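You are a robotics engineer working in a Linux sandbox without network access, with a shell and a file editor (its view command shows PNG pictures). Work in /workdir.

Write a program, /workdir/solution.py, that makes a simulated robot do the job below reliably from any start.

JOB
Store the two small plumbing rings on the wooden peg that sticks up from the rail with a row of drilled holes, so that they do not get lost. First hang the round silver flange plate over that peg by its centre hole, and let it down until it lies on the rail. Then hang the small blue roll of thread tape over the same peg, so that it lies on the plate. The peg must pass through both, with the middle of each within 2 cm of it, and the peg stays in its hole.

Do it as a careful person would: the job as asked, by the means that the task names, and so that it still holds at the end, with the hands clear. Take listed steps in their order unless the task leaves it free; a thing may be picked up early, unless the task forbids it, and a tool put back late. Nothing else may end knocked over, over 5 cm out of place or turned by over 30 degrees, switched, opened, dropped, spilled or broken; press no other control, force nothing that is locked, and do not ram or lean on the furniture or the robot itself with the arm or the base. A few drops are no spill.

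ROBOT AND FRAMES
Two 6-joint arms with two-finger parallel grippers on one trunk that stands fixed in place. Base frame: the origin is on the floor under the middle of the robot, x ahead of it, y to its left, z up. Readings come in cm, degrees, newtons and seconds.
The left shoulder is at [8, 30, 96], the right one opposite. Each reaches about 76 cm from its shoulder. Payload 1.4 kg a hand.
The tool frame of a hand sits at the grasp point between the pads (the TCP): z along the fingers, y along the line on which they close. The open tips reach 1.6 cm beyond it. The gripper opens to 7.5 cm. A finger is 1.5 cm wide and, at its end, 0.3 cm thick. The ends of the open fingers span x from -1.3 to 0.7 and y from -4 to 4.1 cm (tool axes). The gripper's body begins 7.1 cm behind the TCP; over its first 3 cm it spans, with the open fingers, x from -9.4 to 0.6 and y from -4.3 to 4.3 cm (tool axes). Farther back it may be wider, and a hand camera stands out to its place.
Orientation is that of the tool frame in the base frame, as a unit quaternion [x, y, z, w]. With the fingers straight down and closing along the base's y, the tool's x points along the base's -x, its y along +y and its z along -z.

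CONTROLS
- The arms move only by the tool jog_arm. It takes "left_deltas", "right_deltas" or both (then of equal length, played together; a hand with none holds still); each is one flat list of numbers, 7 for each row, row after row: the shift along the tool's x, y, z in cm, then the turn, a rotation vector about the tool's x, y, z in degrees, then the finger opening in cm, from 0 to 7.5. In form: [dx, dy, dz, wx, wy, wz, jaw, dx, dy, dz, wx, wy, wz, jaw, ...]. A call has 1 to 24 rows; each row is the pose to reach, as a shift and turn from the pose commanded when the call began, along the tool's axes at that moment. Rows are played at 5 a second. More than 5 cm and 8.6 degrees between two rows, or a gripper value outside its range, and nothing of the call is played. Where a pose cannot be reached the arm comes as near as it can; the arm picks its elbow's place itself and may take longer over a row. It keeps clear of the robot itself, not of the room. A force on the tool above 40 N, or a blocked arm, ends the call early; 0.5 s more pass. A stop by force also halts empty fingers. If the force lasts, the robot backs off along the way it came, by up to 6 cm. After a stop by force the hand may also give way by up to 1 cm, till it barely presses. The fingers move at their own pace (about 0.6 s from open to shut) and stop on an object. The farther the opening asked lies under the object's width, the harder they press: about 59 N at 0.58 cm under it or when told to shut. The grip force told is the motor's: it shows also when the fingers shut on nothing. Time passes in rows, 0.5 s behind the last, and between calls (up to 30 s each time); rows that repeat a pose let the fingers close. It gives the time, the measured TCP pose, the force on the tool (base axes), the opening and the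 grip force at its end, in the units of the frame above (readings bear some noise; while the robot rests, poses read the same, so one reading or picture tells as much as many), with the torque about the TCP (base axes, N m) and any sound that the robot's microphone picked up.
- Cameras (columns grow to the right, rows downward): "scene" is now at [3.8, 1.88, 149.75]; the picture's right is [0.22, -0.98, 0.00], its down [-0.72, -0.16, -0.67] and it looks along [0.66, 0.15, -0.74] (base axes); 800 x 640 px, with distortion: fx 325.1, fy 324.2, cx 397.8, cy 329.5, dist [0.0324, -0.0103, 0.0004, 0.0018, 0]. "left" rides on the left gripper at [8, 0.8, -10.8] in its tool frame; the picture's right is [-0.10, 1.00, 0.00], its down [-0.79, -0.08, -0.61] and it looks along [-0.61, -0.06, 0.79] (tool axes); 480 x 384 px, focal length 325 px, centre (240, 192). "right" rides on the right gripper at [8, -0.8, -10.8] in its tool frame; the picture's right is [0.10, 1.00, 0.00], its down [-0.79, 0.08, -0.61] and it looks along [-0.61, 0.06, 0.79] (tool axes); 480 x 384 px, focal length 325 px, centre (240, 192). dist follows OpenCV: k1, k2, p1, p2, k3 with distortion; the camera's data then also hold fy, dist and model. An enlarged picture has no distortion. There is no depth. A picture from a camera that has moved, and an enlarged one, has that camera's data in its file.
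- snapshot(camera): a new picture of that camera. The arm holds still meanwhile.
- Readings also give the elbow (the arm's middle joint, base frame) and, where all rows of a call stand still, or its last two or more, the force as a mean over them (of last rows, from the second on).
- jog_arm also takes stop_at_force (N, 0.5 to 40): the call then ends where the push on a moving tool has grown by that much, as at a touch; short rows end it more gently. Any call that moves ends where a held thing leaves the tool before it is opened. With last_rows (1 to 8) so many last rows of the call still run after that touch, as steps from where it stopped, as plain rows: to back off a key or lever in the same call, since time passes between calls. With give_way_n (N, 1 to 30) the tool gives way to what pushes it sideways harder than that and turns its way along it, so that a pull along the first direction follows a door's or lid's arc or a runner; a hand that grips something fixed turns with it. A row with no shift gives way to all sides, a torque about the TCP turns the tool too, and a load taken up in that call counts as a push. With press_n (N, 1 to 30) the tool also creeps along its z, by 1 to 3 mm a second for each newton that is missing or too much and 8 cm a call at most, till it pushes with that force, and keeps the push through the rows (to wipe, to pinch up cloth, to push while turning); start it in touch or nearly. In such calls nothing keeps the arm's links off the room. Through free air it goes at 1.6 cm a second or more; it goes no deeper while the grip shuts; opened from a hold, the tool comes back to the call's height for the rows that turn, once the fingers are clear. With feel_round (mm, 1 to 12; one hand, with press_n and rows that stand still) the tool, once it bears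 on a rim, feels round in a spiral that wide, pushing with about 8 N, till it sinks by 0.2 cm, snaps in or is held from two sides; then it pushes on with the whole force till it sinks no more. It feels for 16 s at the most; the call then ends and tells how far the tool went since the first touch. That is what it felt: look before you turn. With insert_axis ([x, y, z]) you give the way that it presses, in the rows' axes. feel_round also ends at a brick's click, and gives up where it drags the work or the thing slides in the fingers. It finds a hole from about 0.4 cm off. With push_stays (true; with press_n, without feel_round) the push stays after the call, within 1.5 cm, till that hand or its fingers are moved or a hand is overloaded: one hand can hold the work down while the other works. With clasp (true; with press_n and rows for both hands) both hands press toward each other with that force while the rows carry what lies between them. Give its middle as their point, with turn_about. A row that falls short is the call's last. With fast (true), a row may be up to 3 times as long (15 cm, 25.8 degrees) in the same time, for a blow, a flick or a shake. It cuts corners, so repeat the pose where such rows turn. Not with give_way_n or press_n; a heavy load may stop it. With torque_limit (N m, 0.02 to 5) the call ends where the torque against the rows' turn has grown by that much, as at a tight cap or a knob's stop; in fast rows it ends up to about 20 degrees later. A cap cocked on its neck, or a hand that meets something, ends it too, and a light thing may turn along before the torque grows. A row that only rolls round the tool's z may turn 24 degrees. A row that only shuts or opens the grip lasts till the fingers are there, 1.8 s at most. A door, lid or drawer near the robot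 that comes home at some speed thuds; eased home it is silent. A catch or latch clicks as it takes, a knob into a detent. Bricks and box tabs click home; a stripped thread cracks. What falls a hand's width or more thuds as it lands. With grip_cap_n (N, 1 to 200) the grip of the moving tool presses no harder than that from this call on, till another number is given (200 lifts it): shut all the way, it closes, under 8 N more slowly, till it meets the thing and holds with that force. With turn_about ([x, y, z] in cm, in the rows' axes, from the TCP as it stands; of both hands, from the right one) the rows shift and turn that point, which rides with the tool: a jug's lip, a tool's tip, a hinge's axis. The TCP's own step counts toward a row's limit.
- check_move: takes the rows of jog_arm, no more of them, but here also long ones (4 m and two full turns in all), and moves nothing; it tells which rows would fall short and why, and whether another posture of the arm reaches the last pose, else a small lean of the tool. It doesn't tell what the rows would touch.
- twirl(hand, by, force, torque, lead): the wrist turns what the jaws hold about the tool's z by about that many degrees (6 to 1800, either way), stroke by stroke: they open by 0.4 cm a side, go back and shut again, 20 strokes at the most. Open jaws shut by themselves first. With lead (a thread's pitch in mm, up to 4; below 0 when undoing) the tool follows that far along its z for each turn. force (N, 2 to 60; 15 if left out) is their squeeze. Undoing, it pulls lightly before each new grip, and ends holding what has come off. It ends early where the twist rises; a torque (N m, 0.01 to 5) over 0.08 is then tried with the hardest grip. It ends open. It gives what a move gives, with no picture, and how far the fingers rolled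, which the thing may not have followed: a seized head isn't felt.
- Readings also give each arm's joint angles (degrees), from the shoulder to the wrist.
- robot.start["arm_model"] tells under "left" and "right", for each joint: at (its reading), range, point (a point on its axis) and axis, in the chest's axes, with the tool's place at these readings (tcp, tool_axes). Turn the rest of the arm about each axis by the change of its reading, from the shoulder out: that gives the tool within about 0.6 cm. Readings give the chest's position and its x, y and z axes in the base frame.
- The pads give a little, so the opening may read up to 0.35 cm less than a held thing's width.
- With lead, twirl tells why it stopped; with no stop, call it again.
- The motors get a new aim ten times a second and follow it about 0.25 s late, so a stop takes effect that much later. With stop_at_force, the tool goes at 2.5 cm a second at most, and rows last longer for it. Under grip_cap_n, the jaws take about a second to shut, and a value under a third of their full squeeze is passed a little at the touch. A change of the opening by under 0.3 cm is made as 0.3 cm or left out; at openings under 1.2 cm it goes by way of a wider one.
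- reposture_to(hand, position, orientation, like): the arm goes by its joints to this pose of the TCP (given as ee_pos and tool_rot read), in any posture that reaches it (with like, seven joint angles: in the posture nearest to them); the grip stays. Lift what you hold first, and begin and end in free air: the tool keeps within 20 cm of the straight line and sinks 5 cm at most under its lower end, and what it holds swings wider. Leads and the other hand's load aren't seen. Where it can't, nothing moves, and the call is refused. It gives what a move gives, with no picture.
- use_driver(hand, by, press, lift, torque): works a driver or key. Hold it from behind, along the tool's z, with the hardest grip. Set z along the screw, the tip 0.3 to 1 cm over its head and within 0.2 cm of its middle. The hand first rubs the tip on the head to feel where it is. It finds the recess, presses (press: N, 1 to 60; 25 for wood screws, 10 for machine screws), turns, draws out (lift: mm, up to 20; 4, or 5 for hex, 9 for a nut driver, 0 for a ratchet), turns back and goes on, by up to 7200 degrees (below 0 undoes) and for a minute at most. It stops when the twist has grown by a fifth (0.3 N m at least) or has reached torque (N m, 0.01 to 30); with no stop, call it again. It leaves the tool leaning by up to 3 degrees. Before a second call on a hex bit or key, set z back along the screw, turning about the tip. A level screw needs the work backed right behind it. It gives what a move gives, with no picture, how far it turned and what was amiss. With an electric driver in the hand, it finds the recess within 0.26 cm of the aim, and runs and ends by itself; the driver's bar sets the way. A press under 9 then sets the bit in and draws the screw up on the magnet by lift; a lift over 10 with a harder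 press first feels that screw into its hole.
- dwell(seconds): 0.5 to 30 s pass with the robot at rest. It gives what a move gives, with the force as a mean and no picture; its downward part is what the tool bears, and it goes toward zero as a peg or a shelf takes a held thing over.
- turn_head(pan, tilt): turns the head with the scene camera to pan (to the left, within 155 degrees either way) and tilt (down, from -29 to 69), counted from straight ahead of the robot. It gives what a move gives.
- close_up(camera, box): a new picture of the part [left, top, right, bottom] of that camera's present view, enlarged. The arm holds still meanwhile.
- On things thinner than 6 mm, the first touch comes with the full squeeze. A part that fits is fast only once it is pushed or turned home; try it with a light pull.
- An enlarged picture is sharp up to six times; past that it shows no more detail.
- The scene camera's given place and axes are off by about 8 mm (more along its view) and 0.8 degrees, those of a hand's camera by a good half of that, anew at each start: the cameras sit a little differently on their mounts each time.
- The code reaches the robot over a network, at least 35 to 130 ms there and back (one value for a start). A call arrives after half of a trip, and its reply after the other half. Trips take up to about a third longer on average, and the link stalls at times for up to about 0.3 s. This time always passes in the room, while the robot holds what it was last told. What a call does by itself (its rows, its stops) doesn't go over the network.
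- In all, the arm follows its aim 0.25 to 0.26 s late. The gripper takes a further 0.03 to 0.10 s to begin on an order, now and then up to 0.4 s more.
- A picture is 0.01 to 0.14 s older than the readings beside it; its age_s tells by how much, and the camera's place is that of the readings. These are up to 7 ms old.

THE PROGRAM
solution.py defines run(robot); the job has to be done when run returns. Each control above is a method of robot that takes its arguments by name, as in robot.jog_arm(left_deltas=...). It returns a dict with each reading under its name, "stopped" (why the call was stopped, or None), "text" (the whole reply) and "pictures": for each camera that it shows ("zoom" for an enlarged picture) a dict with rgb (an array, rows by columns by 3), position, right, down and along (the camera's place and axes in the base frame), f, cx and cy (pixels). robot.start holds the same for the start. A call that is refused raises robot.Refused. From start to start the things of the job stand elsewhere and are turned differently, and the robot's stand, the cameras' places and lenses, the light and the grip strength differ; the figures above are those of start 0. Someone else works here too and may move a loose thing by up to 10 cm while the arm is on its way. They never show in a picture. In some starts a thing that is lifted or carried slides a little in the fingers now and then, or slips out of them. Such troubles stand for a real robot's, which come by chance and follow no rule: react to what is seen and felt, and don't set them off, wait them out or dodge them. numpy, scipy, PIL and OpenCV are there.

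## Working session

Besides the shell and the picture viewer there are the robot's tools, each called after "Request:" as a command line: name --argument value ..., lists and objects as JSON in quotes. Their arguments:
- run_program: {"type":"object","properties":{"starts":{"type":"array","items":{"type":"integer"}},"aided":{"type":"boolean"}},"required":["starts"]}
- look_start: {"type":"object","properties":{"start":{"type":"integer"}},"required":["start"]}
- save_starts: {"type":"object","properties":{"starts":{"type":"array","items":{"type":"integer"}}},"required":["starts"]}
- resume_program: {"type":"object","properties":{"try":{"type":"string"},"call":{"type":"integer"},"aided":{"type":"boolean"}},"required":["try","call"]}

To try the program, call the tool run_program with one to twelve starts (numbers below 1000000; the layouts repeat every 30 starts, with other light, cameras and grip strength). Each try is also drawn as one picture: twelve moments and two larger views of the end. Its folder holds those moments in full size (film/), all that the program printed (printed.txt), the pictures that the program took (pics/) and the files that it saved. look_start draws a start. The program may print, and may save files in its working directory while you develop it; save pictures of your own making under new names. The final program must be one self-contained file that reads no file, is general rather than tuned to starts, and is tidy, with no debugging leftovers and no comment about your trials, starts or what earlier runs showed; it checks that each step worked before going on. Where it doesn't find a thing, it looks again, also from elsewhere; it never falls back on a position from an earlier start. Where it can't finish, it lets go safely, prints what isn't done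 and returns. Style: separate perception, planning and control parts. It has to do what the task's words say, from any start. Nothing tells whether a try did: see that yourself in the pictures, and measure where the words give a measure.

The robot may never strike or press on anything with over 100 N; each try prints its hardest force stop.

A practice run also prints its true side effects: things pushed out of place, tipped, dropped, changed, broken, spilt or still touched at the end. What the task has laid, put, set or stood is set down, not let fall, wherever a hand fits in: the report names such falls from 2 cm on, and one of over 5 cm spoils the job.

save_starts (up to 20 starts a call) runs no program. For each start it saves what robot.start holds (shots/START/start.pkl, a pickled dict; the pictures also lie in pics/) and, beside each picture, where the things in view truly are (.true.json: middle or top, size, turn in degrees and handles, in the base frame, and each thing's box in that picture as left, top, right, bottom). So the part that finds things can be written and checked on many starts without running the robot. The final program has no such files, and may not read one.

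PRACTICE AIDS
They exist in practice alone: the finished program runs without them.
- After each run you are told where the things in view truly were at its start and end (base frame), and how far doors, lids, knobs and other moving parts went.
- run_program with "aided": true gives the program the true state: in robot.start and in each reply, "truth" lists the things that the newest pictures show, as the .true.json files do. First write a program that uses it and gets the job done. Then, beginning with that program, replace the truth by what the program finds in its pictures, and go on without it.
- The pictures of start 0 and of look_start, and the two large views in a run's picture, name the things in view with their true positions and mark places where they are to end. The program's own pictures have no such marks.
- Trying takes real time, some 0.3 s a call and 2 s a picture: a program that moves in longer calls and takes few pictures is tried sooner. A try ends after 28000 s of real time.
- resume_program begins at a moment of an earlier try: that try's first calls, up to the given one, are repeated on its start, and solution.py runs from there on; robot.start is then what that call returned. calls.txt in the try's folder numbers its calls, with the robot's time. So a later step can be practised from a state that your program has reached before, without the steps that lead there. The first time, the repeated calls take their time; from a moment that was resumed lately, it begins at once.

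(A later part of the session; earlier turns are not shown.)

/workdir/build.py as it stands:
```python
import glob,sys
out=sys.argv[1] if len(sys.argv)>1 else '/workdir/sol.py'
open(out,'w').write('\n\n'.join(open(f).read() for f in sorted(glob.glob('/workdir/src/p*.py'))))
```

```bash
cd /workdir && python build.py /workdir/solution.py && awk 'length>120' solution.py | wc -l && python -c "import solution; print('ok')" && cp solution.py cand_v2b.py && wc -l solution.py && diff cand_v2a.py cand_v2b.py
```

```text
0
ok
1608 solution.py
704a705,710
> def camera_points():
>     """Points on the outside of the hand's camera, in the tool's frame."""
>     box = np.array(np.meshgrid(*[(-1.5, 0, 1.5)] * 3)).reshape(3, -1).T - [0, 0, 1]
>     return box @ turn([0, -37.5, 0]).T + [8, 0, -10.8]
> 
> 
714,715c720
<     camera = np.array(np.meshgrid(*[(-1.5, 0, 1.5)] * 3)).reshape(3, -1).T - [0, 0, 1]
<     return np.vstack([points, camera @ turn([0, -37.5, 0]).T + [8, 0, -10.8]])
---
>     return np.vstack([points, camera_points()])
786a792,795
>     def headroom(self, pose):
>         """How high over the bench the hand's camera, which hangs below a flat hand, is in that pose of the tool."""
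>         return pose.place(camera_points())[:, 2].min() - self.bench_height
> 
881,882c890,892
< def plan_holding(hand, held, point):
<     """The tool's axes that bring a held ring to a point as level as the arm's reach allows; or None."""
---
> def plan_holding(hand, layout, held, foot, height):
>     """The tool's axes that let a held ring down on a point from that height, as level as can be; or None."""
>     point = foot + height * UP
885,889c895,900
<     tilt = np.degrees(np.arccos(-level[2, 2]))
<     for pitch in np.arange(min(54 - tilt, 0), 19, 2):
<         axes = turn(pitch * np.cross(ahead(level), UP)) @ level
<         if pitch > -16 and abs(level[2, 1]) < 0.2 and hand.reaches(holding_at(point, axes, held), 38):
<             return axes
---
>     wanted = min(54 - np.degrees(np.arccos(-level[2, 2])), 0)
>     for pitch in sorted(range(-14, 19, 2), key=lambda pitch: abs(pitch - wanted)):
>         high = holding_at(point, turn(pitch * np.cross(ahead(level), UP)) @ level, held)
>         low = high.shifted((foot[2] - min(point[2], high.place(TIP)[2])) * UP)
>         if abs(level[2, 1]) < 0.2 and layout.headroom(low) > 1.5 and hand.reaches(high, 38):
>             return high.axes
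1462,1463c1473,1475
<         axes = plan_holding(hand, self.held, spot + 2 * UP)
<         self.go(holding_at(spot + 3.5 * UP, hand.pose.axes if axes is None else axes, self.held), pace=1.2)
---
>         axes = plan_holding(hand, self.layout, self.held, spot, 2)
>         axes = pointing_at(hand, spot, 46).axes if axes is None else axes
>         self.go(holding_at(spot + 3.5 * UP, axes, self.held), pace=1.2)
1475c1487
<             axes = plan_holding(hand, self.held, layout.peg + (PEG.height + 1.5) * UP)
---
>             axes = plan_holding(hand, layout, self.held, layout.peg, PEG.height + 1.5)
```

Request:
run_program --starts '[120,121,122,123,124,125,126,127,128,129]' --aided false

```text
start 120: the program ran to its end; ended at 151 s after 99 calls; force stops 0; side effects: none; picture: runs/066_start120/film.png
truly, at the start (base frame, cm): pipe flange middle [55.0, 5.0, 90.5], turned 0.0 degrees; fitter's bench top top [93.0, 5.0, 90.0], turned 90.0 degrees; thread tape middle [64.5, 5.8, 90.7], turned -92.0 degrees; sanding disc middle [55.5, 32.0, 90.1], turned 0.0 degrees; cabinet knob middle [57.3, -32.0, 91.7], turned 65.0 degrees; shelf pin middle [55.0, -20.0, 90.8], turned 178.0 degrees; hardware tray middle [61.0, -25.0, 91.5], turned 90.0 degrees; cabinet knob middle [61.8, -32.4, 91.7], turned 93.0 degrees; cup hinge middle [62.4, -25.4, 91.1], turned -171.0 degrees; wood glue bottle middle [58.0, 47.0, 98.4], turned 60.0 degrees; shelf pin middle [59.3, -12.4, 90.8], turned -163.0 degrees; cabinet knob middle [65.8, -32.3, 91.7], turned 95.0 degrees; joining peg middle [65.0, 23.5, 93.7], turned 0.0 degrees; cup hinge middle [62.5, -17.3, 91.1], turned -177.0 degrees; dowelled rail middle [65.0, 21.0, 91.7], turned 90.0 degrees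; shelf pin middle [63.3, -12.5, 90.8], turned -171.0 degrees
truly, at the end (base frame, cm): pipe flange middle [64.9, 23.3, 93.8], turned -10.0 degrees; fitter's bench top top [93.0, 5.0, 90.0], turned 90.0 degrees; thread tape middle [65.0, 23.3, 95.0], turned -106.0 degrees; sanding disc middle [55.5, 32.0, 90.1], turned 0.0 degrees; cabinet knob middle [57.3, -32.0, 91.7], turned 65.0 degrees; shelf pin middle [55.0, -20.0, 90.8], turned 178.0 degrees; hardware tray middle [61.0, -25.0, 91.5], turned 90.0 degrees; cabinet knob middle [61.8, -32.4, 91.7], turned 93.0 degrees; wood glue bottle middle [58.0, 47.0, 98.4], turned 60.0 degrees; cup hinge middle [62.4, -25.4, 91.1], turned -171.0 degrees; joining peg middle [65.0, 23.4, 93.7], turned 0.0 degrees; dowelled rail middle [65.0, 20.9, 91.7], turned 90.0 degrees; shelf pin middle [59.3, -12.4, 90.8], turned -163.0 degrees; cabinet knob middle [65.8, -32.3, 91.7], turned 95.0 degrees; cup hinge middle [62.5, -17.3, 91.1], turned -177.0 degrees; shelf pin middle [63.3, -12.5, 90.8], turned -171.0 degrees
truly, parts that move: hinge stile screw slides from 0 (shut) to 14 (open) mm: 0 at the start, 0 to 0 on the way, 0 at the end
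Done: the flange plate lies on the peg.
Done: the roll of tape lies on the peg.

start 121: the program ran to its end; ended at 148 s after 104 calls; force stops 0; side effects: none; picture: runs/066_start121/film.png
truly, at the start (base frame, cm): pipe flange middle [60.0, 5.0, 90.5], turned 0.0 degrees; fitter's bench top top [98.0, 5.0, 90.0], turned 90.0 degrees; thread tape middle [57.2, 12.4, 90.7], turned -89.0 degrees; sanding disc middle [60.5, 32.0, 90.1], turned 0.0 degrees; shelf pin middle [60.0, -20.0, 90.8], turned 178.0 degrees; cabinet knob middle [62.3, -32.0, 91.7], turned 65.0 degrees; hardware tray middle [66.0, -25.0, 91.5], turned 90.0 degrees; cabinet knob middle [66.8, -32.4, 91.7], turned 93.0 degrees; cup hinge middle [67.4, -25.4, 91.1], turned -171.0 degrees; wood glue bottle middle [63.0, 47.0, 98.4], turned 60.0 degrees; shelf pin middle [64.3, -12.4, 90.8], turned -163.0 degrees; cup hinge middle [67.5, -17.3, 91.1], turned -177.0 degrees; cabinet knob middle [70.8, -32.3, 91.7], turned 95.0 degrees; joining peg middle [70.0, 23.5, 93.7], turned 0.0 degrees; dowelled rail middle [70.0, 21.0, 91.7], turned 90.0 degrees; cabinet knob middle [71.2, -36.8, 91.7], turned 110.0 degrees
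truly, at the end (base frame, cm): pipe flange middle [69.7, 23.4, 93.8], turned -5.0 degrees; fitter's bench top top [98.0, 5.0, 90.0], turned 90.0 degrees; thread tape middle [69.9, 23.3, 95.0], turned -77.0 degrees; sanding disc middle [60.5, 32.0, 90.1], turned 0.0 degrees; shelf pin middle [60.0, -20.0, 90.8], turned 178.0 degrees; cabinet knob middle [62.3, -32.0, 91.7], turned 65.0 degrees; hardware tray middle [66.0, -25.0, 91.5], turned 90.0 degrees; cabinet knob middle [66.8, -32.4, 91.7], turned 93.0 degrees; joining peg middle [70.0, 23.5, 93.7], turned 2.0 degrees; cup hinge middle [67.4, -25.4, 91.1], turned -171.0 degrees; dowelled rail middle [70.0, 21.0, 91.7], turned 90.0 degrees; shelf pin middle [64.3, -12.4, 90.8], turned -163.0 degrees; cup hinge middle [67.5, -17.3, 91.1], turned -177.0 degrees; cabinet knob middle [70.8, -32.3, 91.7], turned 95.0 degrees; cabinet knob middle [71.2, -36.8, 91.7], turned 110.0 degrees; shelf pin middle [68.3, -12.5, 90.8], turned -171.0 degrees
truly, parts that move: hinge stile screw slides from 0 (shut) to 14 (open) mm: 0 at the start, 0 to 0 on the way, 0 at the end
Done: the flange plate lies on the peg.
Done: the roll of tape lies on the peg.

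start 122: the program ran to its end; ended at 193 s after 125 calls; force stops 0; side effects: none; picture: runs/066_start122/film.png
truly, at the start (base frame, cm): pipe flange middle [60.0, 5.0, 90.5], turned 0.0 degrees; fitter's bench top top [98.0, 5.0, 90.0], turned 90.0 degrees; thread tape middle [57.7, 20.9, 90.7], turned 95.0 degrees; sanding disc middle [60.5, 32.0, 90.1], turned 0.0 degrees; cabinet knob middle [62.3, -32.0, 91.7], turned 65.0 degrees; cabinet knob middle [61.7, -36.8, 91.7], turned 70.0 degrees; hardware tray middle [66.0, -25.0, 91.5], turned 90.0 degrees; cabinet knob middle [66.8, -32.4, 91.7], turned 93.0 degrees; cabinet knob middle [66.4, -37.1, 91.7], turned 84.0 degrees; cup hinge middle [67.4, -25.4, 91.1], turned -171.0 degrees; wood glue bottle middle [63.0, 47.0, 98.4], turned 60.0 degrees; shelf pin middle [64.3, -12.4, 90.8], turned -163.0 degrees; joining peg middle [70.0, 23.5, 93.7], turned 0.0 degrees; cabinet knob middle [70.8, -32.3, 91.7], turned 95.0 degrees; cup hinge middle [67.5, -17.3, 91.1], turned -177.0 degrees; dowelled rail middle [70.0, 21.0, 91.7], turned 90.0 degrees
truly, at the end (base frame, cm): pipe flange middle [70.2, 23.4, 93.8], turned -10.0 degrees; fitter's bench top top [98.0, 5.0, 90.0], turned 90.0 degrees; thread tape middle [70.1, 23.6, 95.0], turned 99.0 degrees; sanding disc middle [60.5, 32.0, 90.1], turned 0.0 degrees; cabinet knob middle [62.3, -32.0, 91.7], turned 65.0 degrees; cabinet knob middle [61.7, -36.8, 91.7], turned 70.0 degrees; hardware tray middle [66.0, -25.0, 91.5], turned 90.0 degrees; cabinet knob middle [66.8, -32.4, 91.7], turned 93.0 degrees; cabinet knob middle [66.4, -37.1, 91.7], turned 84.0 degrees; joining peg middle [70.0, 23.5, 93.7], turned 0.0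 degrees; cup hinge middle [67.4, -25.4, 91.1], turned -171.0 degrees; dowelled rail middle [70.0, 21.0, 91.7], turned 90.0 degrees; shelf pin middle [64.3, -12.4, 90.8], turned -163.0 degrees; cabinet knob middle [70.8, -32.3, 91.7], turned 95.0 degrees; cup hinge middle [67.5, -17.3, 91.1], turned -177.0 degrees; cabinet knob middle [71.2, -36.8, 91.7], turned 110.0 degrees
truly, parts that move: hinge stile screw slides from 0 (shut) to 14 (open) mm: 0 at the start, 0 to 0 on the way, 0 at the end
Setback: the flange plate is not where it was.
Done: the flange plate lies on the peg.
Done: the roll of tape lies on the peg.

start 123: the program ran to its end; ended at 172 s after 115 calls; force stops 0; side effects: none; picture: runs/066_start123/film.png
truly, at the start (base frame, cm): pipe flange middle [60.0, 0.0, 90.5], turned 0.0 degrees; fitter's bench top top [98.0, 0.0, 90.0], turned 90.0 degrees; thread tape middle [60.9, 9.9, 90.7], turned 141.0 degrees; shelf pin middle [60.0, -25.0, 90.8], turned 178.0 degrees; sanding disc middle [60.5, 27.0, 90.1], turned 0.0 degrees; cabinet knob middle [62.3, -37.0, 91.7], turned 65.0 degrees; hardware tray middle [66.0, -30.0, 91.5], turned 90.0 degrees; wood glue bottle middle [63.0, 42.0, 98.4], turned 60.0 degrees; shelf pin middle [64.3, -17.4, 90.8], turned -163.0 degrees; cabinet knob middle [66.8, -37.4, 91.7], turned 93.0 degrees; cup hinge middle [67.4, -30.4, 91.1], turned -171.0 degrees; cup hinge middle [67.5, -22.3, 91.1], turned -177.0 degrees; shelf pin middle [68.3, -17.5, 90.8], turned -171.0 degrees; cabinet knob middle [70.8, -37.3, 91.7], turned 95.0 degrees; joining peg middle [70.0, 18.5, 93.7], turned 0.0 degrees; dowelled rail middle [70.0, 16.0, 91.7], turned 90.0 degrees
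truly, at the end (base frame, cm): pipe flange middle [70.1, 18.4, 93.8], turned -4.0 degrees; fitter's bench top top [98.0, 0.0, 90.0], turned 90.0 degrees; thread tape middle [70.0, 18.5, 95.0], turned 152.0 degrees; sanding disc middle [60.5, 27.0, 90.1], turned 0.0 degrees; shelf pin middle [60.0, -25.0, 90.8], turned 178.0 degrees; cabinet knob middle [62.3, -37.0, 91.7], turned 65.0 degrees; wood glue bottle middle [63.0, 42.0, 98.4], turned 60.0 degrees; hardware tray middle [66.0, -30.0, 91.5], turned 90.0 degrees; shelf pin middle [64.3, -17.4, 90.8], turned -163.0 degrees; cup hinge middle [67.4, -30.4, 91.1], turned -171.0 degrees; cup hinge middle [67.5, -22.3, 91.1], turned -177.0 degrees; joining peg middle [70.0, 18.5, 93.7], turned 0.0 degrees; shelf pin middle [68.3, -17.5, 90.8], turned -171.0 degrees; dowelled rail middle [70.0, 16.0, 91.7], turned 90.0 degrees; cabinet knob middle [70.8, -37.3, 91.7], turned 95.0 degrees; shelf pin middle [71.7, -17.4, 90.8], turned -165.0 degrees
truly, parts that move: hinge stile screw slides from 0 (shut) to 14 (open) mm: 0 at the start, 0 to 0 on the way, 0 at the end
Done: the flange plate lies on the peg.
Done: the roll of tape lies on the peg.

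start 124: the program ran to its end; ended at 140 s after 97 calls; force stops 0; side effects: none; picture: runs/066_start124/film.png
truly, at the start (base frame, cm): pipe flange middle [55.0, 0.0, 90.5], turned 0.0 degrees; fitter's bench top top [93.0, 0.0, 90.0], turned 90.0 degrees; thread tape middle [50.7, 11.8, 90.7], turned 128.0 degrees; sanding disc middle [55.5, 27.0, 90.1], turned 0.0 degrees; shelf pin middle [55.0, -25.0, 90.8], turned 178.0 degrees; cabinet knob middle [57.3, -37.0, 91.7], turned 65.0 degrees; hardware tray middle [61.0, -30.0, 91.5], turned 90.0 degrees; wood glue bottle middle [58.0, 42.0, 98.4], turned 60.0 degrees; shelf pin middle [59.3, -17.4, 90.8], turned -163.0 degrees; cup hinge middle [62.4, -30.4, 91.1], turned -171.0 degrees; cup hinge middle [62.5, -22.3, 91.1], turned -177.0 degrees; shelf pin middle [63.3, -17.5, 90.8], turned -171.0 degrees; joining peg middle [65.0, 18.5, 93.7], turned 0.0 degrees; dowelled rail middle [65.0, 16.0, 91.7], turned 90.0 degrees; shelf pin middle [66.7, -17.4, 90.8], turned -165.0 degrees; drawer pull middle [62.0, -60.0, 90.5], turned 97.0 degrees
truly, at the end (base frame, cm): pipe flange middle [64.9, 18.4, 93.8], turned -2.0 degrees; fitter's bench top top [93.0, 0.0, 90.0], turned 90.0 degrees; thread tape middle [65.1, 18.7, 95.0], turned 139.0 degrees; shelf pin middle [55.0, -25.0, 90.8], turned 178.0 degrees; sanding disc middle [55.5, 27.0, 90.1], turned 0.0 degrees; cabinet knob middle [57.3, -37.0, 91.7], turned 65.0 degrees; hardware tray middle [61.0, -30.0, 91.5], turned 90.0 degrees; shelf pin middle [59.3, -17.4, 90.8], turned -163.0 degrees; cup hinge middle [62.4, -30.4, 91.1], turned -171.0 degrees; cup hinge middle [62.5, -22.3, 91.1], turned -177.0 degrees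; joining peg middle [65.0, 18.5, 93.7], turned 0.0 degrees; shelf pin middle [63.3, -17.5, 90.8], turned -171.0 degrees; dowelled rail middle [65.0, 16.0, 91.7], turned 90.0 degrees; shelf pin middle [66.7, -17.4, 90.8], turned -165.0 degrees; sanding disc middle [58.0, 56.0, 90.1], turned 0.0 degrees; drawer pull middle [62.0, -60.0, 90.5], turned 97.0 degrees
truly, parts that move: hinge stile screw slides from 0 (shut) to 14 (open) mm: 0 at the start, 0 to 0 on the way, 0 at the end
Done: the flange plate lies on the peg.
Done: the roll of tape lies on the peg.

start 125: the program ran to its end; ended at 146 s after 107 calls; force stops 0; side effects: none; picture: runs/066_start125/film.png
truly, at the start (base frame, cm): pipe flange middle [55.0, 0.0, 90.5], turned 0.0 degrees; fitter's bench top top [93.0, 0.0, 90.0], turned 90.0 degrees; thread tape middle [56.6, 14.8, 90.7], turned -112.0 degrees; shelf pin middle [55.0, -25.0, 90.8], turned 178.0 degrees; sanding disc middle [55.5, 27.0, 90.1], turned 0.0 degrees; cabinet knob middle [57.3, -37.0, 91.7], turned 65.0 degrees; hardware tray middle [61.0, -30.0, 91.5], turned 90.0 degrees; shelf pin middle [59.3, -17.4, 90.8], turned -163.0 degrees; wood glue bottle middle [58.0, 42.0, 98.4], turned 60.0 degrees; cup hinge middle [62.4, -30.4, 91.1], turned -171.0 degrees; cup hinge middle [62.5, -22.3, 91.1], turned -177.0 degrees; shelf pin middle [63.3, -17.5, 90.8], turned -171.0 degrees; joining peg middle [65.0, 18.5, 93.7], turned 0.0 degrees; dowelled rail middle [65.0, 16.0, 91.7], turned 90.0 degrees; shelf pin middle [66.7, -17.4, 90.8], turned -165.0 degrees; digital level button middle [72.5, 54.8, 95.0], slid to -0.0 (shut 0.0, open 0.4)
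truly, at the end (base frame, cm): pipe flange middle [65.0, 18.4, 93.8], turned -13.0 degrees; fitter's bench top top [93.0, 0.0, 90.0], turned 90.0 degrees; thread tape middle [64.9, 18.5, 95.0], turned -110.0 degrees; shelf pin middle [55.0, -25.0, 90.8], turned 178.0 degrees; sanding disc middle [55.5, 27.0, 90.1], turned 0.0 degrees; cabinet knob middle [57.3, -37.0, 91.7], turned 65.0 degrees; hardware tray middle [61.0, -30.0, 91.5], turned 90.0 degrees; shelf pin middle [59.3, -17.4, 90.8], turned -163.0 degrees; cup hinge middle [62.4, -30.4, 91.1], turned -171.0 degrees; cup hinge middle [62.5, -22.3, 91.1], turned -177.0 degrees; joining peg middle [65.0, 18.5, 93.7], turned 0.0 degrees; shelf pin middle [63.3, -17.5, 90.8], turned -171.0 degrees; dowelled rail middle [65.0, 16.0, 91.7], turned 90.0 degrees; shelf pin middle [66.7, -17.4, 90.8], turned -165.0 degrees; sanding disc middle [58.0, 56.0, 90.1], turned 0.0 degrees; filled rail middle [82.0, 30.0, 90.9], turned 86.0 degrees
truly, parts that move: digital level button slides from 0 (shut) to 4 (open) mm: -0 at the start, -0 to -0 on the way, -0 at the end; hinge stile screw slides from 0 (shut) to 14 (open) mm: 0 at the start, 0 to 0 on the way, 0 at the end
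Done: the flange plate lies on the peg.
Done: the roll of tape lies on the peg.

start 126: the program ran to its end; ended at 307 s after 132 calls; force stops 0; side effects: flange tipped; flange was dropped, not set down; picture: runs/066_start126/film.png
truly, at the start (base frame, cm): pipe flange middle [60.0, 5.0, 90.5], turned 0.0 degrees; fitter's bench top top [98.0, 5.0, 90.0], turned 90.0 degrees; thread tape middle [60.2, 21.2, 90.7], turned -46.0 degrees; sanding disc middle [60.5, 32.0, 90.1], turned 0.0 degrees; cabinet knob middle [62.3, -32.0, 91.7], turned 65.0 degrees; hardware tray middle [66.0, -25.0, 91.5], turned 90.0 degrees; cabinet knob middle [66.8, -32.4, 91.7], turned 93.0 degrees; cup hinge middle [67.4, -25.4, 91.1], turned -171.0 degrees; wood glue bottle middle [63.0, 47.0, 98.4], turned 60.0 degrees; shelf pin middle [64.3, -12.4, 90.8], turned -163.0 degrees; cup hinge middle [67.5, -17.3, 91.1], turned -177.0 degrees; cabinet knob middle [70.8, -32.3, 91.7], turned 95.0 degrees; joining peg middle [70.0, 23.5, 93.7], turned 0.0 degrees; dowelled rail middle [70.0, 21.0, 91.7], turned 90.0 degrees; cabinet knob middle [71.2, -36.8, 91.7], turned 110.0 degrees; shelf pin middle [68.3, -12.5, 90.8], turned -171.0 degrees
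truly, at the end (base frame, cm): pipe flange middle [83.1, 19.6, 90.5], turned 156.0 degrees; fitter's bench top top [98.0, 5.0, 90.0], turned 90.0 degrees; thread tape middle [60.2, 21.2, 90.7], turned -46.0 degrees; sanding disc middle [60.5, 32.0, 90.1], turned 0.0 degrees; cabinet knob middle [62.3, -32.0, 91.7], turned 65.0 degrees; cabinet knob middle [61.7, -36.8, 91.7], turned 70.0 degrees; hardware tray middle [66.0, -25.0, 91.5], turned 90.0 degrees; cabinet knob middle [66.8, -32.4, 91.7], turned 93.0 degrees; cabinet knob middle [66.4, -37.1, 91.7], turned 84.0 degrees; cup hinge middle [67.4, -25.4, 91.1], turned -171.0 degrees; shelf pin middle [64.3, -12.4, 90.8], turned -163.0 degrees; joining peg middle [70.0, 23.5, 93.7], turned 0.0 degrees; cabinet knob middle [70.8, -32.3, 91.7], turned 95.0 degrees; cup hinge middle [67.5, -17.3, 91.1], turned -177.0 degrees; dowelled rail middle [70.0, 21.0, 91.7], turned 90.0 degrees; cabinet knob middle [71.2, -36.8, 91.7], turned 110.0 degrees
truly, parts that move: hinge stile screw slides from 0 (shut) to 14 (open) mm: 0 at the start, 0 to 0 on the way, 0 at the end
Setback: the flange plate is not where it was.
Setback: the flange plate is not between the fingers.
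Setback: there is no room for the flange plate.
Setback: there is no room for the flange plate.
Setback: there is no room for the flange plate.
Setback: there is no room for the flange plate.
Setback: there is no room for the flange plate.
Not done: the flange plate is not on the peg.
Not done: the roll of tape is not on the peg.

start 127: the program ran to its end; ended at 152 s after 103 calls; force stops 0; side effects: none; picture: runs/066_start127/film.png
truly, at the start (base frame, cm): pipe flange middle [55.0, 0.0, 90.5], turned 0.0 degrees; fitter's bench top top [93.0, 0.0, 90.0], turned 90.0 degrees; thread tape middle [56.9, 14.3, 90.7], turned -169.0 degrees; shelf pin middle [55.0, -25.0, 90.8], turned 178.0 degrees; sanding disc middle [55.5, 27.0, 90.1], turned 0.0 degrees; cabinet knob middle [57.3, -37.0, 91.7], turned 65.0 degrees; hardware tray middle [61.0, -30.0, 91.5], turned 90.0 degrees; shelf pin middle [59.3, -17.4, 90.8], turned -163.0 degrees; wood glue bottle middle [58.0, 42.0, 98.4], turned 60.0 degrees; cabinet knob middle [61.8, -37.4, 91.7], turned 93.0 degrees; cup hinge middle [62.4, -30.4, 91.1], turned -171.0 degrees; cup hinge middle [62.5, -22.3, 91.1], turned -177.0 degrees; shelf pin middle [63.3, -17.5, 90.8], turned -171.0 degrees; cabinet knob middle [65.8, -37.3, 91.7], turned 95.0 degrees; joining peg middle [65.0, 18.5, 93.7], turned 0.0 degrees; dowelled rail middle [65.0, 16.0, 91.7], turned 90.0 degrees
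truly, at the end (base frame, cm): pipe flange middle [64.8, 18.5, 93.8], turned 3.0 degrees; fitter's bench top top [93.0, 0.0, 90.0], turned 90.0 degrees; thread tape middle [65.1, 18.6, 95.0], turned -163.0 degrees; shelf pin middle [55.0, -25.0, 90.8], turned 178.0 degrees; sanding disc middle [55.5, 27.0, 90.1], turned 0.0 degrees; cabinet knob middle [57.3, -37.0, 91.7], turned 65.0 degrees; hardware tray middle [61.0, -30.0, 91.5], turned 90.0 degrees; shelf pin middle [59.3, -17.4, 90.8], turned -163.0 degrees; cabinet knob middle [61.8, -37.4, 91.7], turned 93.0 degrees; cup hinge middle [62.4, -30.4, 91.1], turned -171.0 degrees; cup hinge middle [62.5, -22.3, 91.1], turned -177.0 degrees; joining peg middle [65.0, 18.5, 93.7], turned 0.0 degrees; shelf pin middle [63.3, -17.5, 90.8], turned -171.0 degrees; cabinet knob middle [65.8, -37.3, 91.7], turned 95.0 degrees; dowelled rail middle [65.0, 16.0, 91.7], turned 90.0 degrees; shelf pin middle [66.7, -17.4, 90.8], turned -165.0 degrees
truly, parts that move: hinge stile screw slides from 0 (shut) to 14 (open) mm: 0 at the start, 0 to 0 on the way, 0 at the end
Done: the flange plate lies on the peg.
Done: the roll of tape lies on the peg.

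start 128: the program ran to its end; ended at 155 s after 110 calls; force stops 0; side effects: none; picture: runs/066_start128/film.png
truly, at the start (base frame, cm): pipe flange middle [55.0, 0.0, 90.5], turned 0.0 degrees; fitter's bench top top [93.0, 0.0, 90.0], turned 90.0 degrees; thread tape middle [53.4, 8.7, 90.7], turned -170.0 degrees; shelf pin middle [55.0, -25.0, 90.8], turned 178.0 degrees; sanding disc middle [55.5, 27.0, 90.1], turned 0.0 degrees; cabinet knob middle [57.3, -37.0, 91.7], turned 65.0 degrees; hardware tray middle [61.0, -30.0, 91.5], turned 90.0 degrees; wood glue bottle middle [58.0, 42.0, 98.4], turned 60.0 degrees; shelf pin middle [59.3, -17.4, 90.8], turned -163.0 degrees; cup hinge middle [62.4, -30.4, 91.1], turned -171.0 degrees; cabinet knob middle [61.8, -37.4, 91.7], turned 93.0 degrees; cup hinge middle [62.5, -22.3, 91.1], turned -177.0 degrees; shelf pin middle [63.3, -17.5, 90.8], turned -171.0 degrees; cabinet knob middle [65.8, -37.3, 91.7], turned 95.0 degrees; joining peg middle [65.0, 18.5, 93.7], turned 0.0 degrees; dowelled rail middle [65.0, 16.0, 91.7], turned 90.0 degrees
truly, at the end (base frame, cm): pipe flange middle [65.1, 18.4, 93.8], turned -10.0 degrees; fitter's bench top top [93.0, 0.0, 90.0], turned 90.0 degrees; thread tape middle [64.9, 18.7, 95.0], turned -151.0 degrees; shelf pin middle [55.0, -25.0, 90.8], turned 178.0 degrees; sanding disc middle [55.5, 27.0, 90.1], turned 0.0 degrees; cabinet knob middle [57.3, -37.0, 91.7], turned 65.0 degrees; hardware tray middle [61.0, -30.0, 91.5], turned 90.0 degrees; shelf pin middle [59.3, -17.4, 90.8], turned -163.0 degrees; cup hinge middle [62.4, -30.4, 91.1], turned -171.0 degrees; cabinet knob middle [61.8, -37.4, 91.7], turned 93.0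 degrees; cup hinge middle [62.5, -22.3, 91.1], turned -177.0 degrees; joining peg middle [65.0, 18.5, 93.7], turned 0.0 degrees; shelf pin middle [63.3, -17.5, 90.8], turned -171.0 degrees; cabinet knob middle [65.8, -37.3, 91.7], turned 95.0 degrees; dowelled rail middle [65.0, 16.0, 91.7], turned 90.0 degrees; shelf pin middle [66.7, -17.4, 90.8], turned -165.0 degrees
truly, parts that move: hinge stile screw slides from 0 (shut) to 14 (open) mm: 0 at the start, 0 to 0 on the way, 0 at the end
Done: the flange plate lies on the peg.
Done: the roll of tape lies on the peg.

start 129: the program ran to its end; ended at 150 s after 99 calls; force stops 0; side effects: none; picture: runs/066_start129/film.png
truly, at the start (base frame, cm): pipe flange middle [55.0, -5.0, 90.5], turned 0.0 degrees; fitter's bench top top [93.0, -5.0, 90.0], turned 90.0 degrees; thread tape middle [51.2, 5.9, 90.7], turned -130.0 degrees; shelf pin middle [55.0, -30.0, 90.8], turned 178.0 degrees; sanding disc middle [55.5, 22.0, 90.1], turned 0.0 degrees; wood glue bottle middle [58.0, 37.0, 98.4], turned 60.0 degrees; shelf pin middle [59.3, -22.4, 90.8], turned -163.0 degrees; hardware tray middle [61.0, -35.0, 91.5], turned 90.0 degrees; cup hinge middle [62.5, -27.3, 91.1], turned -177.0 degrees; cabinet knob middle [56.7, -46.8, 91.7], turned 70.0 degrees; cup hinge middle [62.4, -35.4, 91.1], turned -171.0 degrees; shelf pin middle [63.3, -22.5, 90.8], turned -171.0 degrees; sanding disc middle [58.0, 51.0, 90.1], turned 0.0 degrees; shelf pin middle [66.7, -22.4, 90.8], turned -165.0 degrees; joining peg middle [65.0, 13.5, 93.7], turned 0.0 degrees; dowelled rail middle [65.0, 11.0, 91.7], turned 90.0 degrees
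truly, at the end (base frame, cm): pipe flange middle [64.9, 13.5, 93.8], turned -10.0 degrees; fitter's bench top top [93.0, -5.0, 90.0], turned 90.0 degrees; thread tape middle [65.2, 13.6, 95.0], turned -118.0 degrees; shelf pin middle [55.0, -30.0, 90.8], turned 178.0 degrees; wood glue bottle middle [58.0, 37.0, 98.4], turned 60.0 degrees; sanding disc middle [55.5, 22.0, 90.1], turned 0.0 degrees; shelf pin middle [59.3, -22.4, 90.8], turned -163.0 degrees; hardware tray middle [61.0, -35.0, 91.5], turned 90.0 degrees; cup hinge middle [62.5, -27.3, 91.1], turned -177.0 degrees; cabinet knob middle [56.7, -46.8, 91.7], turned 70.0 degrees; cup hinge middle [62.4, -35.4, 91.1], turned -171.0 degrees; shelf pin middle [63.3, -22.5, 90.8], turned -171.0 degrees; sanding disc middle [58.0, 51.0, 90.1], turned 0.0 degrees; shelf pin middle [66.7, -22.4, 90.8], turned -165.0 degrees; joining peg middle [65.0, 13.5, 93.7], turned 0.0 degrees; dowelled rail middle [65.0, 11.0, 91.7], turned 90.0 degrees
truly, parts that move: drill chuck turns from 0 (shut) to 360 (open) degrees: 0 at the start, 0 to 0 on the way, 0 at the end; hinge stile screw slides from 0 (shut) to 14 (open) mm: 0 at the start, 0 to 0 on the way, 0 at the end
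Done: the flange plate lies on the peg.
Done: the roll of tape lies on the peg.
```

View /workdir/runs/066_start126/film.png

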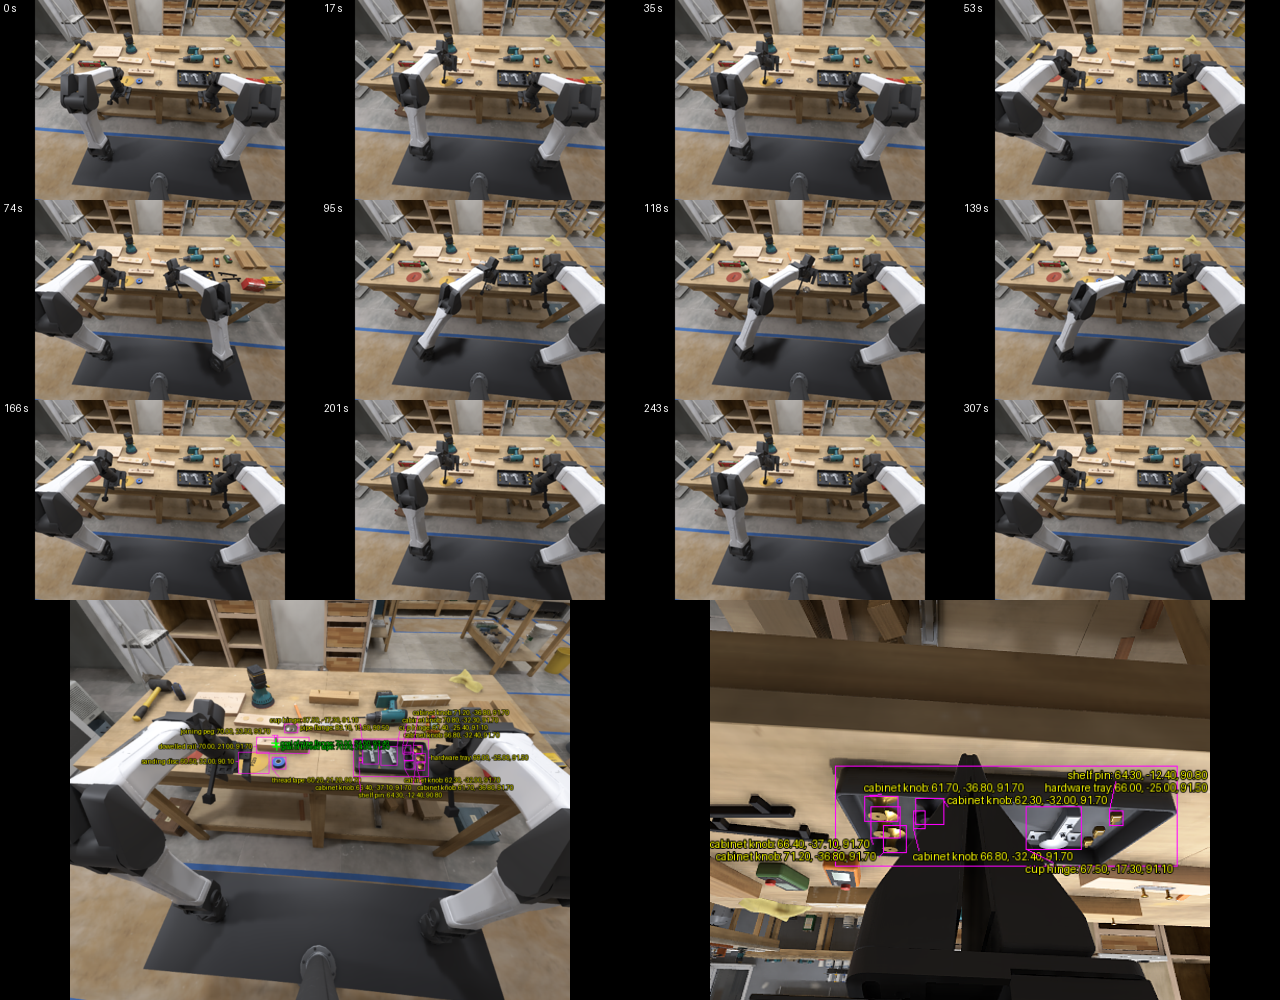

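```bash
cd /workdir && cut -c1-170 runs/066_start126/calls.txt | head -100; ls runs/066_start126/pics | grep png | tr '\n' ' '
```

```text
1 2.1 s jog_arm
2 2.2 s snapshot
3 2.6 s close_up
4 5.6 s close_up
5 6.8 s close_up
6 8.4 s close_up
7 11.6 s jog_arm
8 11.7 s snapshot
9 17.1 s jog_arm
10 20.2 s jog_arm
11 20.3 s snapshot
12 23.0 s jog_arm
13 26.7 s jog_arm
14 26.9 s close_up
15 29.8 s close_up
16 30.9 s close_up
17 32.2 s close_up
18 35.4 s jog_arm
19 35.5 s snapshot
20 42.8 s jog_arm
21 45.7 s jog_arm
22 45.8 s snapshot
23 52.7 s jog_arm
24 56.6 s jog_arm
25 56.7 s snapshot
26 60.5 s jog_arm
27 60.6 s snapshot
28 62.8 s jog_arm
29 62.9 s snapshot
30 64.9 s jog_arm
31 65.0 s snapshot
32 67.7 s jog_arm
33 67.8 s snapshot
34 72.5 s jog_arm
35 72.6 s snapshot
36 74.3 s jog_arm
37 74.4 s snapshot
38 78.3 s jog_arm
39 81.8 s jog_arm
40 84.7 s jog_arm
41 88.9 s jog_arm
42 89.0 s snapshot
43 92.5 s jog_arm
44 92.6 s snapshot
45 94.6 s jog_arm
46 94.7 s snapshot
47 97.0 s jog_arm
48 97.1 s snapshot
49 99.5 s jog_arm
50 99.5 s snapshot
51 101.6 s jog_arm
52 101.7 s snapshot
53 103.4 s jog_arm
54 103.5 s snapshot
55 105.0 s jog_arm
56 105.1 s snapshot
57 106.6 s jog_arm
58 106.7 s snapshot
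59 108.2 s jog_arm
60 108.3 s snapshot
61 110.0 s jog_arm
62 110.1 s snapshot
63 111.6 s jog_arm
64 111.7 s snapshot
65 113.6 s jog_arm
66 118.0 s jog_arm
67 119.3 s jog_arm
68 122.0 s jog_arm
69 122.0 s snapshot
70 125.2 s jog_arm
71 125.3 s snapshot
72 128.2 s jog_arm
73 128.3 s snapshot
74 130.2 s jog_arm
75 130.3 s snapshot
76 131.8 s jog_arm
77 131.9 s snapshot
78 133.5 s jog_arm
79 133.6 s snapshot
80 135.9 s jog_arm
81 136.0 s snapshot
82 139.1 s jog_arm
83 139.2 s snapshot
84 140.8 s jog_arm
85 142.5 s jog_arm
86 147.5 s jog_arm
87 147.6 s snapshot
88 153.2 s jog_arm
89 153.3 s snapshot
90 157.5 s jog_arm
91 158.9 s jog_arm
92 162.2 s jog_arm
93 162.4 s close_up
94 165.2 s close_up
95 166.3 s close_up
96 167.7 s close_up
97 170.7 s jog_arm
98 170.8 s snapshot
99 188.7 s jog_arm
100 191.7 s jog_arm
000_left.png 000_right.png 000_scene.png 002_left.png 003_zoom.png 004_zoom.png 006_zoom.png 007_zoom.png 010_left.png 014_left.png 018_zoom.png 019_zoom.png 021_zoom.png 022_zoom.png 025_left.png 029_right.png 033_right.png 036_right.png 038_right.png 040_right.png 043_right.png 045_right.png 048_right.png 055_left.png 057_left.png 060_left.png 062_left.png 064_left.png 067_left.png 069_left.png 071_left.png 073_left.png 076_left.png 078_left.png 080_left.png 086_left.png 089_left.png 091_left.png 093_left.png 095_left.png 098_left.png 100_left.png 103_left.png 108_left.png 110_left.png 115_zoom.png 116_zoom.png 117_zoom.png 119_zoom.png 121_left.png 125_zoom.png 126_zoom.png 127_zoom.png 128_zoom.png 131_left.png 135_zoom.png 136_zoom.png 137_zoom.png 138_zoom.png 141_left.png 145_zoom.png 146_zoom.png 147_zoom.png 148_zoom.png 150_left.png 154_zoom.png 155_zoom.png 156_zoom.png 157_zoom.png 159_left.png 
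```

```bash
cd /workdir && cat mont.py && python mont.py runs/066_start126 080_left 086_left 089_left 091_left 093_left 095_left 098_left 100_left 103_left 108_left 110_left 121_left; sed -n 1380,1608p solution.py
```

```text
import sys
from PIL import Image, ImageDraw
d=sys.argv[1]; names=sys.argv[2:]
ims=[]
for n in names:
    im=Image.open(f"{d}/pics/{n}.png").convert("RGB").resize((480,384))
    ImageDraw.Draw(im).text((5,5),n,fill=(255,0,0)); ims.append(im)
c=3; r=(len(ims)+c-1)//c
M=Image.new("RGB",(480*c,384*r))
for i,im in enumerate(ims): M.paste(im,(480*(i%c),384*(i//c)))
M.save("/tmp/m.png")
                raise Setback(f"the fingers have slid over the {PLATE.name}")
            slack = max(slack, 0)
            by_fingers = rake_touch(RAKE_SHUT) - rake_touch(hand.jaw)
            excess = slack + (inset - INSET) / (ahead(axes) @ layout.inward) - by_fingers
            if hand.jaw > RAKE_SHUT + 0.35 and excess < 0.15:
                hand.grip(max(hand.jaw - max(slack, 0.35), RAKE_SHUT), GRIP_FORCE)
                view = self.see_lying(PLATE)
            elif hand.jaw < RAKE_OPENING:
                hand.grip(RAKE_OPENING, GRIP_FORCE)
                view = self.pull(-0.5 * ahead(axes), hand.pose.axes, slack=1.0)
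            else:
                step = max(excess - 0.7, np.clip(excess, 0.35, 0.7))
                view = self.pull(-step * ahead(axes), hand.pose.axes, slack)
        hand.grip(WIDE_OPEN)
        self.slacken()

    # ---- taking a ring

    def close_on(self, ring):
        hand = self.hand
        hand.grip(ring.width + 0.4)
        hand.grip(ring.width - 1.6, GRIP_FORCE)
        if not self.holds(ring) or hand.reading("opening") < ring.width - 1.0:
            raise Setback(f"the {ring.name} does not stay between the fingers")
        self.ring, self.held = ring, hand.pose.inverse() @ self.layout.rings[ring]

    def face_plate(self):
        """Bring the open left hand before the plate; tell whether it juts out far enough to be pinched."""
        self.use(self.left)
        self.hand.grip(WIDE_OPEN)
        self.go(self.layout.pinch_pose(self.layout.rings[PLATE].origin, 2.0, 4.0), pace=2)
        return self.see_inset(self.see_lying(PLATE, anew=True), 2.0) < MAX_INSET

    def pinch_plate(self):
        """Go down before the edge and forward till the fingers touch it, then take the plate and lift it."""
        hand, layout = self.hand, self.layout

        def miss(gap, height):
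            return layout.pinch_pose(layout.rings[PLATE].origin, gap, height).place(TIP) - hand.pose.place(TIP)

        for height, play in ((1.0, 0.8), (0.25 - self.depth, 0.25)):
            for _ in range(4):
                hand.nudge(layout.pinch_pose(layout.rings[PLATE].origin, 1.3, height))
                self.see_lying(PLATE)
                if np.abs(miss(1.3, height)[1:]).max() < play:
                    break
        way = [flat(miss(-0.8, 0))]
        for _ in range(5):
            hand.push(*way)
            self.see_lying(PLATE)
            short, aside, up = miss(0, -self.depth) @ layout.edge.axes
            if short < 0 or hand.lag @ layout.inward < -0.8:
                short = 0
            if short < 0.2 and abs(aside) < 0.5 and abs(up) < 0.25:
                break
            fix = layout.edge.axes @ [min(short, 1.0), aside, up]
            way = [fix - 2 * layout.inward, fix]
        if short > 0.6 or abs(aside) > 0.7 or abs(up) > 0.4:
            raise Setback(f"the fingers do not get round the {PLATE.name}")
        self.close_on(PLATE)
        lift = self.depth + 0.9
        raised = hand.lag * [0.4, 0.4, 1] + lift * UP
        hand.push(raised, raised + 0.3 * UP + plan_retreat(hand, layout, self.held, lift) * layout.inward)
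        self.see_held()

    def grasp(self, ring):
        """Take a ring by its sides where it lies; for the upturned plate's low rim the fingertips touch the bench."""
        hand, height = self.hand, ring.shape.height
        self.come_down(ring, ring.opening, lambda: plan_approach(hand, self.layout, ring),
                       [(height + 1.7, 0.45), (height + 0.4, 0.3), (GRASP_HEIGHT, 0.25)])
        if ring is PLATE:
            hand.push(-(self.tip_offset(ring)[2] + 0.6) * UP)
        self.close_on(ring)
        hand.rise(2.6)
        self.see_held()

    # ---- letting it down

    def room_below(self, floor, points):
        """How far the hand can sink till its fingertips or one of these points of the held ring are at that height."""
        pose = self.hand.pose
        return min((pose @ self.held).place(points)[:, 2].min(), pose.place(TIP)[2] - 0.05) - floor

    def release(self):
        hand = self.hand
        self.layout.rings[self.ring] = upright(hand.pose @ self.held)
        hand.grip(self.ring.opening)
        self.ring = None
        hand.rise(3.5)

    def put_down(self, spot):
        """Carry the held ring to a spot on the bench, and let go of it there."""
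        hand = self.hand
        axes = plan_holding(hand, self.layout, self.held, spot, 2)
        axes = pointing_at(hand, spot, 46).axes if axes is None else axes
        self.go(holding_at(spot + 3.5 * UP, axes, self.held), pace=1.2)
        for _ in range(3):
            room = self.room_below(spot[2], np.zeros((1, 3)))
            if room < 0.3:
                break
            hand.nudge(hand.pose.shifted(-(room + 0.3) * UP))
        self.release()

    def hang(self):
        hand, layout, ring = self.hand, self.layout, self.ring

        def planned():
            axes = plan_holding(hand, layout, self.held, layout.peg, PEG.height + 1.5)
            if axes is None:
                raise Setback(f"the {ring.name} sits askew in the fingers")
            return axes

        def over_peg(height, short=0.0):
            return holding_at(layout.peg + height * UP - short * ahead(axes), axes, self.held)

        axes = planned()
        self.go(over_peg(PEG.height + 2.3, 7.5), pace=1.5)
        self.see_over_peg(1.2, 2)
        axes = planned()
        hand.travel(over_peg(PEG.height + 2.3), pace=1)
        offset = self.see_over_peg()
        for _ in range(4):
            if np.linalg.norm(flat(offset)) < 0.2:
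                break
            hand.nudge(over_peg(PEG.height + 1.6))
            offset = self.see_over_peg()
        stalls = 0
        for _ in range(10):
            height, room = offset[2], self.room_below(layout.seat(ring).origin[2], ring.shape.corner_points())
            if room < 0.2 + 0.25 * stalls:
                return self.release()
            if stalls == 3:
                break
            hand.nudge(over_peg(height - min(1.1, room + 0.3)))
            offset = self.see_over_peg()
            stalls = stalls + 1 if height - offset[2] < 0.15 else 0
        raise Setback(f"the {ring.name} does not go down the peg")

    def let_go(self):
        """Set down whatever the hand still holds, and lift the fingers clear."""
        hand, layout, ring = self.hand, self.layout, self.ring
        if self.pulling:
            self.slacken()
        if ring is PLATE:
            self.depth = FIRM_DEPTH
        if ring and self.holds(ring):
            middle = hand.pose.place(self.held.origin)
            offset, spot = middle - layout.peg, plan_spot([hand], layout, ring)
            if spot is None or (np.hypot(*offset[:2]) < 0.8 and offset[2] < PEG.height - 0.5):
                self.release()
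            else:
                self.put_down(spot)
        self.ring = None
        hand.grip(WIDE_OPEN)

    # ---- the steps of the job

    def make_way(self):
        """Move the roll aside if it hinders the plate, and look how the plate lies then."""
        layout = self.layout
        if PLATE.shape is not FLANGE or not all(ring in layout.rings for ring in RINGS) or self.can_rake():
            return
        spot = plan_making_way(self.hand_for(PLATE), self.left, layout)
        if spot is not None and plan_approach(self.left, layout, ROLL) is not None:
            self.grasp(ROLL)
            self.put_down(spot)
            self.survey()

    def can_rake(self):
        layout = self.layout
        return layout.lies_on_bench(PLATE) and plan_rake(self.left, layout, layout.rings[PLATE].origin, 3) is not None

    def fetch_by_edge(self):
        layout = self.layout
        for _ in range(4):
            middle = layout.rings[PLATE].origin
            if layout.inset(middle) > MAX_INSET or not self.left.reaches(layout.pinch_pose(middle, 0, 0), 30):
                if not self.can_rake():
                    self.tow_plate()
                self.rake_plate()
            if self.face_plate():
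                return self.pinch_plate()
        raise Setback(f"the {PLATE.name} does not get to the bench's edge")

    def fetch(self, ring):
        """Get a ring into the left hand; the right one moves it first where need be."""
        layout = self.layout
        if ring not in layout.rings:
            self.search_by_hand(ring)
        if ring.shape is FLANGE:
            return self.fetch_by_edge()
        if plan_approach(self.left, layout, ring) is None:
            spot = plan_spot([self.left, self.right], layout, ring)
            if spot is None:
                raise Setback(f"there is no room for the {ring.name}")
            self.use(self.right)
            self.grasp(ring)
            self.put_down(spot)
            self.use(self.left)
        self.grasp(ring)

    def work(self):
        self.survey()
        if not self.stored:
            self.make_way()
        for ring in RINGS:
            if ring not in self.stored:
                self.fetch(ring)
                self.hang()
                self.stored.append(ring)
                self.inspect()
                if ring not in self.stored:
                    raise Setback(f"the {ring.name} does not lie in its place")


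def run(robot):
    job, setbacks = Job(robot), []
    while len(setbacks) < MAX_SETBACKS and all(setbacks.count(setback) < MAX_REPEATS for setback in setbacks):
        try:
            job.work()
            break
        except (Setback, robot.Refused) as trouble:
            setbacks.append(str(trouble))
            print(f"Setback: {trouble}.")
            job.let_go()
    job.park()
    for ring in RINGS:
        print(f"Done: the {ring.name} lies on the peg." if ring in job.stored
              else f"Not done: the {ring.name} is not on the peg.")
```

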